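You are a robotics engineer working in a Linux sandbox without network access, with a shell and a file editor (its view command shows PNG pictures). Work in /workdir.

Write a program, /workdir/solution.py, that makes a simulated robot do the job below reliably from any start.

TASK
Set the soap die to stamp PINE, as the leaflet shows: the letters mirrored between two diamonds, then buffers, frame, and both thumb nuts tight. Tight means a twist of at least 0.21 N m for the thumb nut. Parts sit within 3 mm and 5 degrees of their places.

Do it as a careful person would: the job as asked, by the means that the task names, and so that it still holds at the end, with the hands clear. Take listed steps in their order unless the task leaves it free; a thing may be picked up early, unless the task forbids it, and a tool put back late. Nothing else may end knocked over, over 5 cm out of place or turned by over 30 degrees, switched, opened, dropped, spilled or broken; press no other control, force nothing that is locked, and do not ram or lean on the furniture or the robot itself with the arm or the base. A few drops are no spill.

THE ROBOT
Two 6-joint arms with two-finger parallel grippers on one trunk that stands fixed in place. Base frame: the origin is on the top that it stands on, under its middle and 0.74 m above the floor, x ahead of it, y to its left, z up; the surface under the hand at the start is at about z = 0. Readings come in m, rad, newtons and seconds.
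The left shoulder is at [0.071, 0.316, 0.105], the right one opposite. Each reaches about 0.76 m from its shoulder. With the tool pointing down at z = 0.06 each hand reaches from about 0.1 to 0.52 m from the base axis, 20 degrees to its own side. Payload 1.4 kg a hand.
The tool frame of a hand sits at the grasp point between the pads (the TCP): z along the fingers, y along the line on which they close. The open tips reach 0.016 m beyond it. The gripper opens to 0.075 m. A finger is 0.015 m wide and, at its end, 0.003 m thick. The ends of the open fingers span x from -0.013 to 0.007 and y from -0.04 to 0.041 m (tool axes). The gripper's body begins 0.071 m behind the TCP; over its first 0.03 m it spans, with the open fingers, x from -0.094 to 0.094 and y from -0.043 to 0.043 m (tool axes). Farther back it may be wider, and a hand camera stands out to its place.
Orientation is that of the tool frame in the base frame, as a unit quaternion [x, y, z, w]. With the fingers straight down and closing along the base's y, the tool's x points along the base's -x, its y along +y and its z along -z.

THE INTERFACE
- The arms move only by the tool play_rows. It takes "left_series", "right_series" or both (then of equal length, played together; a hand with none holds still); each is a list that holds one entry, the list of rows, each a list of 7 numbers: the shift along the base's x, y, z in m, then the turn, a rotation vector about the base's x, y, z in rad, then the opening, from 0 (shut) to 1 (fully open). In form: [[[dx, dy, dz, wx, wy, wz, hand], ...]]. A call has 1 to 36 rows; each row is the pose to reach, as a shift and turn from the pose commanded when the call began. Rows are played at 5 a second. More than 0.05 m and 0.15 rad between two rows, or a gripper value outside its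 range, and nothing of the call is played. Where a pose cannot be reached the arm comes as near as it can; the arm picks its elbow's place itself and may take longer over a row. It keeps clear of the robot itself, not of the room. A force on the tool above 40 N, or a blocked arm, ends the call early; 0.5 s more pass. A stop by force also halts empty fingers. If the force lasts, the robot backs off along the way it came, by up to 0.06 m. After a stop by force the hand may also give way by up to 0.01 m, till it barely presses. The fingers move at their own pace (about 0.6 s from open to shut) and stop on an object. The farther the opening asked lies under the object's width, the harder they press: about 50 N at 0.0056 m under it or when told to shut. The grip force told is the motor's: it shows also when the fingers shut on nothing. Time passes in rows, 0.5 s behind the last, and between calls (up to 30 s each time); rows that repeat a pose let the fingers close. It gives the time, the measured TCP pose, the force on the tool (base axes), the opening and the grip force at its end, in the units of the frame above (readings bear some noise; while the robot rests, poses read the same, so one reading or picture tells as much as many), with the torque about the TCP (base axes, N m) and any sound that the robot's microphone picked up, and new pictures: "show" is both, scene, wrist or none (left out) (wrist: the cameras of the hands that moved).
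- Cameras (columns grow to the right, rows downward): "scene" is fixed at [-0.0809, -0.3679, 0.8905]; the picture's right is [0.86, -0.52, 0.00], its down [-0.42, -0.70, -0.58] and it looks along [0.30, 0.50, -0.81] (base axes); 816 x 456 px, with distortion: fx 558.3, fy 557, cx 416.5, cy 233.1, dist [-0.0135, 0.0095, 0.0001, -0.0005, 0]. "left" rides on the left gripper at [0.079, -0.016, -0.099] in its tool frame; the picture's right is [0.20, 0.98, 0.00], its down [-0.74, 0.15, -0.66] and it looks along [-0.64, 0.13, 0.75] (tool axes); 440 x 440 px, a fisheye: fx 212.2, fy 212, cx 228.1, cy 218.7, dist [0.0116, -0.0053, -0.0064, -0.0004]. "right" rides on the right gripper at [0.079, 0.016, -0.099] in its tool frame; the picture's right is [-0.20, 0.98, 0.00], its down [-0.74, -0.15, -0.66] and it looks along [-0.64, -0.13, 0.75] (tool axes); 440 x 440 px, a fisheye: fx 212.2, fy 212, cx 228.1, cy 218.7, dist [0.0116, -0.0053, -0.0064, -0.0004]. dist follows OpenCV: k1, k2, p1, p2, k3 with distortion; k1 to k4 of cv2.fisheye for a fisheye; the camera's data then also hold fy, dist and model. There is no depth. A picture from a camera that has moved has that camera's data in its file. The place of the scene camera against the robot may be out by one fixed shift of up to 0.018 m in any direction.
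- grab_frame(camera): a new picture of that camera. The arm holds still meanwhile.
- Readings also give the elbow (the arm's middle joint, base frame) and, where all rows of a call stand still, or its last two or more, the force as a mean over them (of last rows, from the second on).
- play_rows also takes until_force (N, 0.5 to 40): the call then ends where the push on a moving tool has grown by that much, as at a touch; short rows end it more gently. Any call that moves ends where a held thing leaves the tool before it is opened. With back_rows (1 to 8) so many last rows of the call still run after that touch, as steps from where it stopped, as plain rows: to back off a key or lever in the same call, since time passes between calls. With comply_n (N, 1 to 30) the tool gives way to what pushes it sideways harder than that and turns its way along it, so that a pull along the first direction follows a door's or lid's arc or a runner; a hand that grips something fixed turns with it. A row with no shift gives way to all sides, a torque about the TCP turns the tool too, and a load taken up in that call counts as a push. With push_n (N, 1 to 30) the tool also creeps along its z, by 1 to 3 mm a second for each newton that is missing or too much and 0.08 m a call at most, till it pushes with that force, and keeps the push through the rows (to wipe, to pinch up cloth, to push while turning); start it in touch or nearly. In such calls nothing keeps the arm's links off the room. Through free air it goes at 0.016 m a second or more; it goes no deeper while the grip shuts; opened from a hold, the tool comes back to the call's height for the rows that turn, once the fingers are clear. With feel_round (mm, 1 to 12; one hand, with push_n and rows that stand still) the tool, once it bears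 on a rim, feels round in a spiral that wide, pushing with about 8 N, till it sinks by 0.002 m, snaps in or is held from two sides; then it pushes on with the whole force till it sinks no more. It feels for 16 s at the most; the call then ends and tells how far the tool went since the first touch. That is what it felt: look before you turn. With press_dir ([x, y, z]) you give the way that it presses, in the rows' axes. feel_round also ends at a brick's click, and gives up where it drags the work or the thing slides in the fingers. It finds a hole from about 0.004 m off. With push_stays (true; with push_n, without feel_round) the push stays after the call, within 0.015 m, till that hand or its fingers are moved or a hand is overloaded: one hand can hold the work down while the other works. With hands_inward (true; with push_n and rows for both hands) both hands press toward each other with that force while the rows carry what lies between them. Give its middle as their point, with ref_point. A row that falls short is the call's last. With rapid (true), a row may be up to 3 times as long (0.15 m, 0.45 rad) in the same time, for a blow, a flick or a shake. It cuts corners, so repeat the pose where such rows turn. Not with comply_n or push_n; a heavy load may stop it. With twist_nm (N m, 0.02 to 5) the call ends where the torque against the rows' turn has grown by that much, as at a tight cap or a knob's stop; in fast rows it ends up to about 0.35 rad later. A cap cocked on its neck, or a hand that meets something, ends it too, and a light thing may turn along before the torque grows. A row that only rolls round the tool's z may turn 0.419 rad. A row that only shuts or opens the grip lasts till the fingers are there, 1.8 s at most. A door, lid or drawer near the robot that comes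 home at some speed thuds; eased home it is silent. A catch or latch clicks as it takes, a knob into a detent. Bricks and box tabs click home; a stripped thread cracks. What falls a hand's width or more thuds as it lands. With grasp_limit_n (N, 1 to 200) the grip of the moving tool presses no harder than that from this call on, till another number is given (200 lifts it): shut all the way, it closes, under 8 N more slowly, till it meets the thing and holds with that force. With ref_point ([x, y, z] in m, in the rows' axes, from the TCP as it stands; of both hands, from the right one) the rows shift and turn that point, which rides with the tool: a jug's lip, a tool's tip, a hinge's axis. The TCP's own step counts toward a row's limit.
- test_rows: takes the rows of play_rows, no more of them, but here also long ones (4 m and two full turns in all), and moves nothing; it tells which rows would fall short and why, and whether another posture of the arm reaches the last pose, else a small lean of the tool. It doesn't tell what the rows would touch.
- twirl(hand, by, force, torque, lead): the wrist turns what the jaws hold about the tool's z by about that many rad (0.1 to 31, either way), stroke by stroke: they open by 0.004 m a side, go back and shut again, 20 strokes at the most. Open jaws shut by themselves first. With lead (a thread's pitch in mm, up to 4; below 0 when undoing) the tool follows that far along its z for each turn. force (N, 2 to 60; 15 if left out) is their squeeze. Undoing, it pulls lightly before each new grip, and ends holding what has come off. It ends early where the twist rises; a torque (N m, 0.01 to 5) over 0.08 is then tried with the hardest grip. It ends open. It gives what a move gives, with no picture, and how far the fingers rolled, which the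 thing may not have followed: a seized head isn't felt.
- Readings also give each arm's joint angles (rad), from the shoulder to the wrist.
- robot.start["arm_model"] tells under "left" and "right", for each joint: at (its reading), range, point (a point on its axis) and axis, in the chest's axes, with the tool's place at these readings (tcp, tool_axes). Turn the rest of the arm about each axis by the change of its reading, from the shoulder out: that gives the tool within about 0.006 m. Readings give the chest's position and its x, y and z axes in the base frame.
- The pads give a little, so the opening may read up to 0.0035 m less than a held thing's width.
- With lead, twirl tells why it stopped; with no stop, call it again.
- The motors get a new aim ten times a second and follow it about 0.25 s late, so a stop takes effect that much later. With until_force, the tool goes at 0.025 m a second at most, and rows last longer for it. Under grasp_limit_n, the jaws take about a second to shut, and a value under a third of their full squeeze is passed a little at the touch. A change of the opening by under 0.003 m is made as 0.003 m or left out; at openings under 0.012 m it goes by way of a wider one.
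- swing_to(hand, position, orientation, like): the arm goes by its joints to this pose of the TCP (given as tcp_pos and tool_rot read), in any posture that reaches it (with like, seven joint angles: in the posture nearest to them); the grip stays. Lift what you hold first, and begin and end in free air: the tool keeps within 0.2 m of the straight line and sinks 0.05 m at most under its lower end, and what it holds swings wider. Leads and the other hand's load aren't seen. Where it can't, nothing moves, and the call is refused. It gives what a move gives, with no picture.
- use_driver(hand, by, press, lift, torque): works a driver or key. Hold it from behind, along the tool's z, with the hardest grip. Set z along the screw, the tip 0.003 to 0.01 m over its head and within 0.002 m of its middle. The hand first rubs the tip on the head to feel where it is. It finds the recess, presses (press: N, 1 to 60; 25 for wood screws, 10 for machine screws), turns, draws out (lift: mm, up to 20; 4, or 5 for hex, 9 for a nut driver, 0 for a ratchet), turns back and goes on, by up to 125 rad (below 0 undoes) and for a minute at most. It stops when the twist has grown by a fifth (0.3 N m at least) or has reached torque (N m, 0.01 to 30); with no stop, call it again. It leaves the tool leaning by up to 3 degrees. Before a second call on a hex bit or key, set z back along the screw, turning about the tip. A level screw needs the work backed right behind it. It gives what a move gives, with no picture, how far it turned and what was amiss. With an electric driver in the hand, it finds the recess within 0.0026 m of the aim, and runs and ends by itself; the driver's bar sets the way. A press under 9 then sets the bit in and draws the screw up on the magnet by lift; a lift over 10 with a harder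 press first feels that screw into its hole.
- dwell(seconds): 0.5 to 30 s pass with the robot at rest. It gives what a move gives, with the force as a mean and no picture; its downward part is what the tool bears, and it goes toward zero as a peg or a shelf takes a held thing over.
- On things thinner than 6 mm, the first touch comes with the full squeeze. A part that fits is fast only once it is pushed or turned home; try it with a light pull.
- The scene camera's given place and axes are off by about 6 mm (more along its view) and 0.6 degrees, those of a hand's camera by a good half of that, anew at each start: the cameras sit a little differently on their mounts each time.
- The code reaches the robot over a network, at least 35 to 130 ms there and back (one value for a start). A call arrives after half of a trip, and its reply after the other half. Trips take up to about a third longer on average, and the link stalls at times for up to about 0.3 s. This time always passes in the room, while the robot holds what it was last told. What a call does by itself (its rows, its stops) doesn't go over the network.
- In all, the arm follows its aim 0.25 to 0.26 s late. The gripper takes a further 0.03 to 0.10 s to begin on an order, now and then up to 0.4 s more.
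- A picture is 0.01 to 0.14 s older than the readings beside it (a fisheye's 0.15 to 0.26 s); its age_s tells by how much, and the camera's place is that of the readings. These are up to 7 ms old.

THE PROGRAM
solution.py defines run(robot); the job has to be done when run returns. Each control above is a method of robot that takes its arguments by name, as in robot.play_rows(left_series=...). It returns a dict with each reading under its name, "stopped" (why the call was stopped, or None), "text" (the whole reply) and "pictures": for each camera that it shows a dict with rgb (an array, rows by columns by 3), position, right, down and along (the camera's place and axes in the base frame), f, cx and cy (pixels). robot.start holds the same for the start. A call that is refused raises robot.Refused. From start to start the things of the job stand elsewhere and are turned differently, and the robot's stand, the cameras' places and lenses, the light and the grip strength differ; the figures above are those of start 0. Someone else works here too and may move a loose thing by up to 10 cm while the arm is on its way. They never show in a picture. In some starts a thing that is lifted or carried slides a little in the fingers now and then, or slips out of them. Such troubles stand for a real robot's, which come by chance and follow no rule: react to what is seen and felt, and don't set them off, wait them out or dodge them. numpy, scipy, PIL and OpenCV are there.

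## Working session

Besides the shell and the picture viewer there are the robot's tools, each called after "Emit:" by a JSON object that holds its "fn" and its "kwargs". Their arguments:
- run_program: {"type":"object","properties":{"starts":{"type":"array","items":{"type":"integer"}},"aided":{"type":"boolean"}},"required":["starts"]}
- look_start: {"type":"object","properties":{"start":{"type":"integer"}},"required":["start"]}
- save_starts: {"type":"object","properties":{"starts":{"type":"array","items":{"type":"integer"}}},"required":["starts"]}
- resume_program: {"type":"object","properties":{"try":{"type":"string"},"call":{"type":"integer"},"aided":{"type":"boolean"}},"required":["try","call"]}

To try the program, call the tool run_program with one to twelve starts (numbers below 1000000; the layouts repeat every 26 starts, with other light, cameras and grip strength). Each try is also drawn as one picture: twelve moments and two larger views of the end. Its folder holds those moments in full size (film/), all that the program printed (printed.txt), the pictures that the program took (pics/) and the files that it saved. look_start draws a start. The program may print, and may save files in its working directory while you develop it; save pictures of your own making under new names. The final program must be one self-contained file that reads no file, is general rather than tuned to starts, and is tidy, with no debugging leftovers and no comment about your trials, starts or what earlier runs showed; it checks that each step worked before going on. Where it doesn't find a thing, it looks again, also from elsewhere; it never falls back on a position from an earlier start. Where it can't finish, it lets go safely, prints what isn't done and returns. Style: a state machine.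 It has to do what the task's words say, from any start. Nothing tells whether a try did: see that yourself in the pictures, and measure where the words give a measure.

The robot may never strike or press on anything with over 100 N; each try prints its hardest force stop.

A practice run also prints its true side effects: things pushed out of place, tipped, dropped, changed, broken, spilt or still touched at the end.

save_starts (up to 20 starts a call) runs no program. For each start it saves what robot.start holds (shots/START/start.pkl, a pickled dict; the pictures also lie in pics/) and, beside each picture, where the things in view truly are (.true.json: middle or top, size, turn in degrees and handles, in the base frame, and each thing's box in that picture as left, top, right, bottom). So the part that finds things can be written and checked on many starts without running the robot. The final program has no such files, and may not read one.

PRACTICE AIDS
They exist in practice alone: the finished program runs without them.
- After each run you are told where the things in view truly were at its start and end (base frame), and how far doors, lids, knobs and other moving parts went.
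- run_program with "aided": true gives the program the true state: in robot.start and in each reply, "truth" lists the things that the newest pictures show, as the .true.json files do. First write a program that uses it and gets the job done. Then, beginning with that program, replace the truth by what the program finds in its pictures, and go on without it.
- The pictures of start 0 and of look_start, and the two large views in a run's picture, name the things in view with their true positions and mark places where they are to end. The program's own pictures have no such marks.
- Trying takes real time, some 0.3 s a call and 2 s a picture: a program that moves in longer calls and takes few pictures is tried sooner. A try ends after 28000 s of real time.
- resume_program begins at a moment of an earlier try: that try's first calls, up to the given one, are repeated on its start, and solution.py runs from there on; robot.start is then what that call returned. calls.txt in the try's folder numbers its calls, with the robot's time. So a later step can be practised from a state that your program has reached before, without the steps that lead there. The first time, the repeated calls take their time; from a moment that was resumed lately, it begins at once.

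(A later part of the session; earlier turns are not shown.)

```bash
cd /workdir && cat src/45_fit.py src/50_calibration.py src/70_motion.py; awk 'length>120{print FILENAME":"FNR": "length}' src/*.py
```

```text
# ---------------------------------------------------------------- fitting a shape to pictures

EDGE_NOISE, EDGE_BIAS = 0.9, 0.25
LOOSE = spread(12, 4)


@dataclass
class Fit:
    T: np.ndarray
    information: np.ndarray
    support: float
    count: int

    def good(self, support, count):
        return self.support >= support and self.count >= count


def match_edges(view, edges, T, reach, blockers):
    """For the edge points that the view should show: where the picture has the edge, and how clearly."""
    eye = apply(inv(T), view.eye)
    towards = unit(eye - edges[:, :3])
    first, second = (towards * edges[:, 6:9]).sum(1) > 0, (towards * edges[:, 9:12]).sum(1) > 0
    contrast = np.select([first & second, first, second], [edges[:, 14], edges[:, 12], edges[:, 13]]).astype(int)
    keep = (contrast != NONE) & view.sees(apply(T, edges[:, :3]), blockers)
    edges, contrast = edges[keep], contrast[keep]
    if not len(edges):
        return None
    at, ahead, beyond = view.project(apply(T, edges[:, :3] + 1e-4 * np.stack(
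        [0 * edges[:, :3], edges[:, 3:6], edges[:, 9:12]])))
    along = unit(ahead - at)
    normal = along[:, ::-1] * [1, -1]
    normal *= np.sign((normal * (beyond - at)).sum(1))[:, None]
    offsets = np.arange(-reach - 1.5, reach + 1.6, 0.5)
    pixels = at[:, None] + offsets[:, None] * normal[:, None] + np.array([-1, 0, 1])[:, None, None, None] * along[:, None]
    colours = view.sample(view.colour, pixels, cv2.INTER_CUBIC).mean(0)
    gain = np.clip(100 / (colours.mean((1, 2)) + 1), 1, 2)
    profile = (colours * CONTRASTS[contrast][:, None]).sum(-1) * gain[:, None]
    fall = profile[:, :-2] - profile[:, 2:]
    fall = (fall[:, :-2] + 2 * fall[:, 1:-1] + fall[:, 2:]) / 4
    fall[contrast == EITHER] = np.abs(fall[contrast == EITHER])
    before, here, after, offsets = fall[:, :-2], fall[:, 1:-1], fall[:, 2:], offsets[3:-3]
    peaks = np.where((here >= before) & (here > after), here, 0)
    best = np.arange(len(edges)), np.argmax(peaks * np.exp(-0.5 * (offsets / reach) ** 2), 1)
    bend = np.minimum(before[best] - 2 * here[best] + after[best], -1e-6)
    offset = offsets[best[1]] + 0.5 * np.clip(0.5 * (before[best] - after[best]) / bend, -1, 1)
    return edges[:, :3], at + offset[:, None] * normal, normal, np.clip((peaks[best] - 3) / 5, 0, 1), contrast


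def edge_misses(view, T, points, found, normal):
    """How many pixels each edge point is off, and how that changes with a step of T."""
    world = apply(T, points)
    pixels = view.project(world + 1e-5 * np.vstack([np.zeros(3), np.eye(3)])[:, None])
    miss = ((pixels - found) * normal).sum(-1)
    slope = (miss[1:] - miss[0]).T / 1e-5
    return miss[0], np.hstack([slope, np.cross(world - T[:3, 3], slope)])


def fit(shape, guess, views, prior, blockers=(), reaches=(6, 3, 2), start=None):
    """The pose near the guess (whose covariance is prior) at which the shape's edges meet the pictures'."""
    T, stiffness = guess if start is None else start, np.linalg.inv(prior)
    information, hits = np.zeros((6, 6)), np.zeros(0)
    for reach in reaches:
        matches = [(view, match_edges(view, shape.edges, T, reach, blockers)) for view in views]
        for width in np.maximum(reach * np.array([0.6, 0.36, 0.22]), 0.7):
            information, pull, hits = np.zeros((6, 6)), -stiffness @ step_to(guess, T), np.zeros(0)
            for view, match in matches:
                if match is not None:
                    miss, J = edge_misses(view, T, *match[:3])
                    weight = match[3] / (1 + (miss / width) ** 2) ** 2 / EDGE_NOISE ** 2
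                    kinds = np.eye(len(CONTRASTS))[match[4]] * weight[:, None]
                    shared = J.T @ kinds / (kinds.sum(0) + EDGE_BIAS ** -2)
                    gain = J.T * weight - shared @ kinds.T
                    information += gain @ J
                    pull -= gain @ miss
                    hits = np.r_[hits, match[3] * np.exp(-0.5 * (miss / 0.8) ** 2)]
            T = moved(T, np.linalg.solve(information + stiffness, pull))
    return Fit(T, information, hits.mean() if len(hits) else 0.0, len(hits))


# ---------------------------------------------------------------- learning the arms' errors

MODEL_NOISE = spread(0.45, 0.2)


def table_white(views):
    """The colour that the table has in this camera."""
    pixels = np.vstack([view.raw[view.clear > 0][::7] for view in views]).astype(float)
    pixels = pixels[(pixels[:, 1] > 0.8 * pixels[:, 0]) & (pixels[:, 2] > 0.5 * pixels[:, 0]) & (pixels[:, 1] > 90)]
    return np.median(pixels[pixels[:, 1] > np.percentile(pixels[:, 1], 30)], 0)


def find_finger_tips(views):
    """The pixels of both open finger tips, which stay dark while the background changes."""
    brightest = np.max([view.raw[..., 1] for view in views], 0).astype(np.float32)
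    view, tips = views[0], []
    for tip in FINGER_TIPS:
        end, root = view.project_local(apply(inv(view.arm.given_mount), [tip, tip * [1, 1.1, 0] - 0.004 * Z]))
        left, top = int(end[0]) - 22, int(end[1]) - 18
        patch = cv2.resize(brightest[top:top + 48, left:left + 44], None, fx=8, fy=8, interpolation=cv2.INTER_CUBIC)
        dark = (patch < np.percentile(patch, [5, 55]).mean()).astype(np.uint8)
        _, labels, stats, _ = cv2.connectedComponentsWithStats(dark)
        rows, columns = np.nonzero(labels == 1 + np.argmax(stats[1:, cv2.CC_STAT_AREA]))
        pixels = (np.c_[columns, rows] + 0.5) / 8 - 0.5 + (left, top)
        advance = pixels @ unit(end - root)
        tips.append(pixels[advance > advance.max() - 2].mean(0))
    return np.array(tips)


class Calibration:
    """Fits both arms' errors, and the places of large things at rest, to all pictures of those things."""

    def __init__(self, arms):
        self.arms = arms
        self.sightings = {arm: [] for arm in arms}
        self.tips = {}
        self.covariance = np.diag(np.tile(ERROR_SPREAD, len(arms)) ** 2)

    def add(self, view, body, found):
        carry = lever(found.T[:3, 3] - view.tool[:3, 3])
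        noise = np.linalg.inv(found.information + np.linalg.inv(LOOSE) / 4) + carry @ MODEL_NOISE @ carry.T
        self.sightings[view.arm].append((view, body, inv(view.camera) @ found.T, np.linalg.inv(np.linalg.cholesky(noise))))

    def arm_misses(self, arm, errors, places):
        """The weighted misses of one arm's sightings, and those of its finger tips."""
        views, bodies, seen, weights = zip(*self.sightings[arm])
        q, play, load = (np.array([getattr(view, name) for view in views]) for name in ('q', 'play', 'load'))
        cameras = arm.tool_at(q, play, errors, load) @ arm.mount(errors)
        steps = step_to(cameras @ np.array(seen), np.array([places[body] for body in bodies]))
        return (np.array(weights) @ steps[..., None])[..., 0]

    def solve(self, rounds=3):
        bodies = list(dict.fromkeys(sighting[1] for arm in self.arms for sighting in self.sightings[arm]))
        size = len(ERROR_MEAN)
        spreads = np.r_[np.tile(ERROR_SPREAD, len(self.arms)), np.ones(3 * len(bodies))]
        for _ in range(rounds):
            H = np.diag(spreads ** -2.0)
            pull = np.r_[np.concatenate([ERROR_MEAN - arm.errors for arm in self.arms]), np.zeros(3 * len(bodies))]
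            pull /= spreads ** 2
            for k, arm in enumerate(self.arms):
                columns = np.r_[k * size:(k + 1) * size, len(self.arms) * size:len(spreads)]
                for misses in (self._sighting_misses, self._tip_misses):
                    miss = misses(arm, bodies, np.zeros(len(columns)))
                    if not miss.size:
                        continue
                    J = np.stack([(misses(arm, bodies, step) - miss).ravel() / 1e-6
                                  for step in 1e-6 * np.eye(len(columns))], 1)
                    weight = np.repeat(1 / (1 + (miss ** 2).mean(1) / 6), miss.shape[1])
                    H[np.ix_(columns, columns)] += J.T @ (J * weight[:, None])
                    pull[columns] -= J.T @ (weight * miss.ravel())
            self.covariance = np.linalg.inv(H)
            change = self.covariance @ pull
            for k, arm in enumerate(self.arms):
                arm.errors = arm.errors + change[k * size:(k + 1) * size]
            for body, (dx, dy, turn) in zip(bodies, change[len(self.arms) * size:].reshape(-1, 3)):
                body.T = moved(body.T, (dx, dy, 0, 0, 0, turn))

    def _sighting_misses(self, arm, bodies, step):
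        if not self.sightings[arm]:
            return np.zeros(0)
        size = len(ERROR_MEAN)
        places = {body: moved(body.T, (dx, dy, 0, 0, 0, turn)) if dx or dy or turn else body.T
                  for body, (dx, dy, turn) in zip(bodies, step[size:].reshape(-1, 3))}
        return self.arm_misses(arm, arm.errors + step[:size], places)

    def _tip_misses(self, arm, bodies, step):
        if arm not in self.tips:
            return np.zeros(0)
        view, pixels = self.tips[arm]
        mount = arm.mount(arm.errors + step[:len(ERROR_MEAN)])
        return (view.project_local(apply(inv(mount), FINGER_TIPS)) - pixels).reshape(1, -1) / 0.5


# ---------------------------------------------------------------- moving

MOST_ROWS = 36
ROW_SHIFT, ROW_TURN = 0.035, 0.115
TRAVEL_HEIGHT = 0.068
HAND_HULL = np.array([(0, 0.04, 0.016), (0, -0.04, 0.016), (0.11, 0, -0.1)]
                     + [(x, y, -0.071) for x in (-0.094, 0.094) for y in (-0.043, 0.043)])


class Setback(Exception):
    """A step did not work out, and has to be taken up again."""


class Stopped(Setback):
    """A move was ended by the robot before its last row."""


def short_rows(arm, rows):
    """The rows, with more put in between where a step is longer than the robot takes."""
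    rows = np.vstack([arm.command, rows])
    tools = arm.chain(rows)[0]
    steps = step_to(tools[:-1], tools[1:])
    parts = np.maximum(np.linalg.norm(steps[:, :3], axis=1) / 0.047, np.linalg.norm(steps[:, 3:], axis=1) / 0.144)
    return np.vstack([np.linspace(a, b, int(n) + 2)[1:] for a, b, n in zip(rows, rows[1:], parts)])


def as_series(arm, rows):
    """Rows of joint commands as the robot takes them: shifts, turns that run on past half a turn, and the grip."""
    steps = step_to(arm.chain(arm.command)[0], arm.chain(rows)[0])
    for before, turn in zip(steps[:, 3:], steps[1:, 3:]):
        if np.linalg.norm(turn - before) > np.pi:
            turn -= 2 * np.pi * unit(turn)
    return [np.c_[steps, np.full(len(rows), arm.grip / FULL_OPENING)].tolist()]


class Rig:
    """Moves the arms along paths of joint angles, making up for their friction, and takes pictures."""

    def __init__(self, robot):
        self.robot, self.reply = robot, robot.start
        self.arms = [Arm(robot.start, side) for side in SIDES]
        self.take(robot.start)

    def take(self, reply):
        self.reply = reply
        for arm in self.arms:
            arm.read(reply)
        return reply

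    def play(self, tracks, **options):
        """Plays rows of joint commands, {arm: rows}."""
        tracks = {arm: short_rows(arm, np.clip(rows, *arm.limits)) for arm, rows in tracks.items()}
        length = max(len(rows) for rows in tracks.values())
        for first in range(0, length, MOST_ROWS):
            numbers = np.arange(first, min(first + MOST_ROWS, length))
            batch = {arm: rows[np.minimum(numbers, len(rows) - 1)] for arm, rows in tracks.items()}
            series = {f'{arm.side}_series': as_series(arm, rows) for arm, rows in batch.items()}
            self.take(self.robot.play_rows(show='none', **series, **options))
            for arm, rows in batch.items():
                arm.command = rows[-1]
            trouble = self.reply['stopped'] or next((key for key in self.reply if 'out of reach' in key), None)
            if trouble:
                for arm in tracks:
                    self.anchor(arm)
                raise Stopped(trouble)

    def anchor(self, arm):
        """Commands the pose at which the arm stands, so that the command is known again."""
        arm.command = np.clip(arm.q, *arm.limits)
        T = arm.chain(arm.command)[0]
        self.take(self.robot.swing_to(hand=arm.side, position=T[:3, 3].tolist(), like=np.insert(arm.q, 2, 0).tolist(),
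                                      orientation=Rotation.from_matrix(T[:3, :3]).as_quat().tolist()))

    def allows(self, arm, path):
        """Whether the robot finds that a path keeps clear of itself."""
        rows = path[np.unique(np.linspace(0, len(path) - 1, MOST_ROWS).round().astype(int))]
        reply = self.robot.test_rows(**{f'{arm.side}_series': as_series(arm, rows)})
        return not any('fall short' in key for key in reply)

    def rows(self, arm, path, row_shift):
        """Commands that draw the arm along the path: each joint is led by its friction's lag."""
        path = np.vstack([arm.q, path])
        fine = np.vstack([np.linspace(a, b, 9)[:-1] for a, b in zip(path, path[1:])] + [path[-1]])
        tools = arm.chain(fine)[0]
        steps = step_to(tools[:-1], tools[1:])
        effort = np.r_[0, np.cumsum(np.maximum(np.linalg.norm(steps[:, :3], axis=1) / row_shift,
                                               np.linalg.norm(steps[:, 3:], axis=1) / ROW_TURN) + 1e-9)]
        marks = np.linspace(0, effort[-1], int(effort[-1]) + 2)[1:]
        anchor, way, rows = arm.q, np.zeros(6), []
        for q in np.stack([np.interp(marks, effort, joint) for joint in fine.T], 1):
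            moving = np.abs(q - anchor) > 0.12 * DEG
            way, anchor = np.where(moving, np.sign(q - anchor), way), np.where(moving, q, anchor)
            rows.append(q + way * FRICTION_LAG - arm.droop)
        return [(arm.command + arm.q - arm.droop) / 2] + rows + 2 * rows[-1:] + [path[-1] - arm.droop]

    def follow(self, paths, row_shift=ROW_SHIFT, **options):
        """Moves each arm in {arm: path} along its path of joint angles. Near full stretch an arm arrives late."""
        stretched = any(np.min(np.vstack([arm.q, path])[:, 2]) < EASY_ELBOW_BEND - 2 * DEG for arm, path in paths.items())
        self.play({arm: self.rows(arm, path, row_shift) for arm, path in paths.items()}, **options)
        if stretched:
            self.take(self.robot.dwell(seconds=0.6))

    def straight(self, arm, goal, speed=0.008, **options):
        """Moves the tool in a straight line to a nearby pose, by speed metres a row."""
        start = arm.tool
        step = step_to(start, goal)
        count = int(max(np.linalg.norm(step[:3]) / 0.01, np.linalg.norm(step[3:]) / 0.1)) + 1
        path, _ = arm.solve(moved(start, np.linspace(0, 1, count + 1)[1:, None] * step))
        self.follow({arm: path}, speed, **options)
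        return path[-1]

    def settle(self, arm, goal, tolerance=0.7 * MM, tries=3, speed=0.008):
        """Nudges the tool till it stands at the goal."""
        for _ in range(tries):
            miss = step_to(arm.tool, goal)
            if np.linalg.norm(miss * [1, 1, 0.5, 0.02, 0.02, 0.03]) < tolerance:
                break
            arm.learn_droop(self.straight(arm, goal, speed))

    def set_grip(self, arm, width, **options):
        arm.grip = float(np.clip(width, 0, FULL_OPENING))
        self.play({arm: [arm.command] * 4}, **options)

    def lift(self, arm, hull=HAND_HULL):
        self.follow({arm: climb(arm, arm.q, hull)}, 0.012)

    def park(self, arms):
        paths = {arm: route(arm, park_posture(arm)) for arm in arms if np.abs(arm.q - park_posture(arm)).max() > 8 * DEG}
        if paths:
            self.follow(paths)

    def make_room(self, arm):
        self.park([other for other in self.arms if other is not arm])

    def go(self, arm, q, hull=HAND_HULL):
        """Takes an arm to a posture, once the other one is out of the way."""
        self.make_room(arm)
        self.follow({arm: route(arm, q, hull)})
        arm.learn_droop(q)

    def look(self, arm):
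        return View(arm, self.robot.grab_frame(camera=arm.side)['pictures'][arm.side])


def lowest(arm, q, hull):
    return apply(arm.tool_at(q), hull)[:, 2].min()


def raised(arm, q, hull, height):
    """The posture q with the shoulder tipped back till the hull's lowest point is at the height."""
    q = q.copy()
    for _ in range(60):
        if lowest(arm, q, hull) >= height:
            break
        q[1] -= 0.6 * DEG
    return q


def climb(arm, q, hull, height=TRAVEL_HEIGHT):
    """A path from q up to the travel height: straight up as far as the arm can go, then tipping back."""
    rise = height - lowest(arm, q, hull)
    if rise <= 0:
        return [q]
    lifts = np.linspace(0, rise, int(rise / 0.008) + 2)[1:]
    path, reached = arm.solve(shifted(arm.tool_at(q)[None].repeat(len(lifts), 0), np.outer(lifts, Z)), EASY_ELBOW_BEND)
    path = [q] + list(path[:np.argmin(np.r_[reached, False])])
    return path + [raised(arm, path[-1], hull, height - 0.5 * MM)]


def route(arm, q, hull=HAND_HULL, start=None, swing_radius=0.22):
    """A path of joint angles that goes up, across and down to the posture q. For a wide swing the hand is
    first drawn in to the swing radius, which keeps it clear of tall things farther out."""
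    up, down = climb(arm, arm.q if start is None else start, hull), climb(arm, q, hull)
    corners = [up[-1], down[-1]]
    ends = arm.tool_at(np.array(corners))[:, :3, 3]
    radii = arm.radius(ends)
    if np.ptp(arm.azimuth(ends)) > 12 * DEG and max(radii) > swing_radius + 0.03:
        inner = arm.solve(polar_pose(arm, 0, swing_radius, 0.1))[0]
        corners[1:1] = [np.r_[corner[0], inner[1:5], corner[5]] for corner, radius in zip(corners, radii)
                        if radius > swing_radius + 0.03]
    across = [raised(arm, between, hull, TRAVEL_HEIGHT - 2 * MM) for a, b in zip(corners, corners[1:])
              for between in np.linspace(a, b, int(np.abs(b - a).max() / 0.15) + 2)]
    return np.array(up + across + down[::-1])


def polar_pose(arm, azimuth, radius, height, tilt=0.0, roll=0.0):
    """The tool at a bearing and distance from the arm's foot, leaning outward by tilt."""
    turn = flat(*arm.foot[:2], 0, azimuth)
    return turn @ moved(hand_down((radius, 0, height), roll), (0, 0, 0, 0, -tilt, 0))


def park_posture(arm):
    return arm.solve(polar_pose(arm, np.sign(arm.foot[1]) * 30 * DEG, 0.21, 0.12))[0]


def posture(arm, tool):
    q, reached = arm.solve(tool)
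    if not reached:
        raise Setback('the pose is out of reach')
    return q


def viewpoint(arm, place, height, roll=0.0):
    """The posture, with the tool as upright as it can be, from which the hand's camera looks at a place."""
    for radius in np.r_[np.arange(max(arm.radius(place), 0.17), 0.169, -0.04), 0.21, 0.25]:
        postures, reached = arm.solve(np.array([
            polar_pose(arm, arm.azimuth(place), radius - (height - 0.02) * np.tan(tilt), height, tilt, roll)
            for tilt in np.arange(0, 44, 4) * DEG]), EASY_ELBOW_BEND)
        if reached.any():
            return postures[np.argmax(reached)]
    return park_posture(arm)
src/20_arm.py:124: 126
src/45_fit.py:36: 122
src/50_calibration.py:44: 123
src/60_finding.py:64: 122
src/60_finding.py:66: 127
src/60_finding.py:186: 121
src/60_finding.py:228: 125
src/70_motion.py:100: 122
src/70_motion.py:130: 121
src/75_grasps.py:48: 123
src/75_grasps.py:191: 125
src/75_grasps.py:226: 121
src/75_grasps.py:264: 122
src/80_scene.py:141: 126
src/90_job.py:15: 123
src/90_job.py:381: 122
src/90_job.py:541: 121
src/90_job.py:605: 128
```

```bash
cd /workdir && cat exp/e23.py; grep -n "covariance" exp/dev.py | head; grep -n "route(.*start\|swing_radius" src/*.py | head; grep -n "\.tight" src/*.py exp/dev.py | cut -c1-150
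```

```text
class Exp(Dev):
    """shifts beliefs, and lets parts fall over the die or on their way"""
    def take_stock(s):
        nxt=Dev.take_stock(s); sc=s.scene; rng=s.rng=np.random.default_rng(int(abs(sc.marks[TRAY].place[0])*1e6)); s.dropped=set(); s.shifted=set()
        s.todrop={int(rng.integers(6)):1.0,int(rng.choice([6,7,9,10])):1.0}
        s.todrop.setdefault(int(rng.choice([9,10])),rng.uniform(.2,.8)); s.todrop[8]=rng.choice([1.0,rng.uniform(.2,.9)])
        s.toshift={0,int(rng.choice([6,8,9]))}; s.todrop.setdefault(int(np.random.default_rng(len(sc.views)+int(sc.marks[TRAY].place[1]**2*1e7)).integers(6)),1.0); log('PLAN',s.todrop,s.toshift)
        return nxt
    def plan(s):
        k=s.steps.index(s.step); sc=s.scene
        if k in s.toshift and k not in s.shifted:
            s.shifted.add(k); a=s.rng.uniform(0,7); d=s.rng.uniform(.03,.1)*np.array([np.cos(a),np.sin(a),0]); group=[s.part]
            if k==0 and s.rng.random()<.6: group=[b for b in sc.loose if b.shape in BLOCKS.values()]+[sc.marks[TRAY]]
            for b in group: b.T=shifted(b.T,d)
            log('SHIFT',s.step.name,V(d),len(group))
        return Dev.plan(s)
    def carry(s):
        k=s.steps.index(s.step)
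        if k in s.todrop and k not in s.dropped and s.move.final:
            s.dropped.add(k); arm=s.carried.arm; c=s.carried; s.sight_carried()
            above=shifted(s.move.goal,s.step.rim*Z+np.r_[s.rng.normal(0,.008,2),0])@inv(c.T)
            path=route(arm,climb(arm,arm.solve(above)[0],c.hull)[-1],c.hull); s.rig.follow({arm:path[:max(2,int(len(path)*s.todrop[k]))]})
            s.rig.set_grip(arm,FULL_OPENING); s.rig.robot.dwell(seconds=1); log('DROP',s.step.name,V(c.body.place))
        return Dev.carry(s)
src/70_motion.py:172:def route(arm, q, hull=HAND_HULL, start=None, swing_radius=0.22):
src/70_motion.py:179:    if np.ptp(arm.azimuth(ends)) > 12 * DEG and max(radii) > swing_radius + 0.03:
src/70_motion.py:180:        inner = arm.solve(polar_pose(arm, 0, swing_radius, 0.1))[0]
src/70_motion.py:182:                        if radius > swing_radius + 0.03]
src/90_job.py:48:        highest = 2.5 * MM + (THREAD_LENGTH if self.shape is NUT and not self.tight else 0)
src/90_job.py:495:        guess = shifted(step.seat(die), (THREAD_LENGTH / 2 if step.shape is NUT and not step.tight else 0) * Z)
src/90_job.py:538:        return self.tighten if self.step.tight else self.run_down
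src/90_job.py:552:                return self.tighten
src/90_job.py:568:                self.step.tight = True
src/90_job.py:574:            self.step.tight = False
src/90_job.py:615:        left += [f'tightening the {step.name}' for step in self.steps[-2:] if not step.tight]
```

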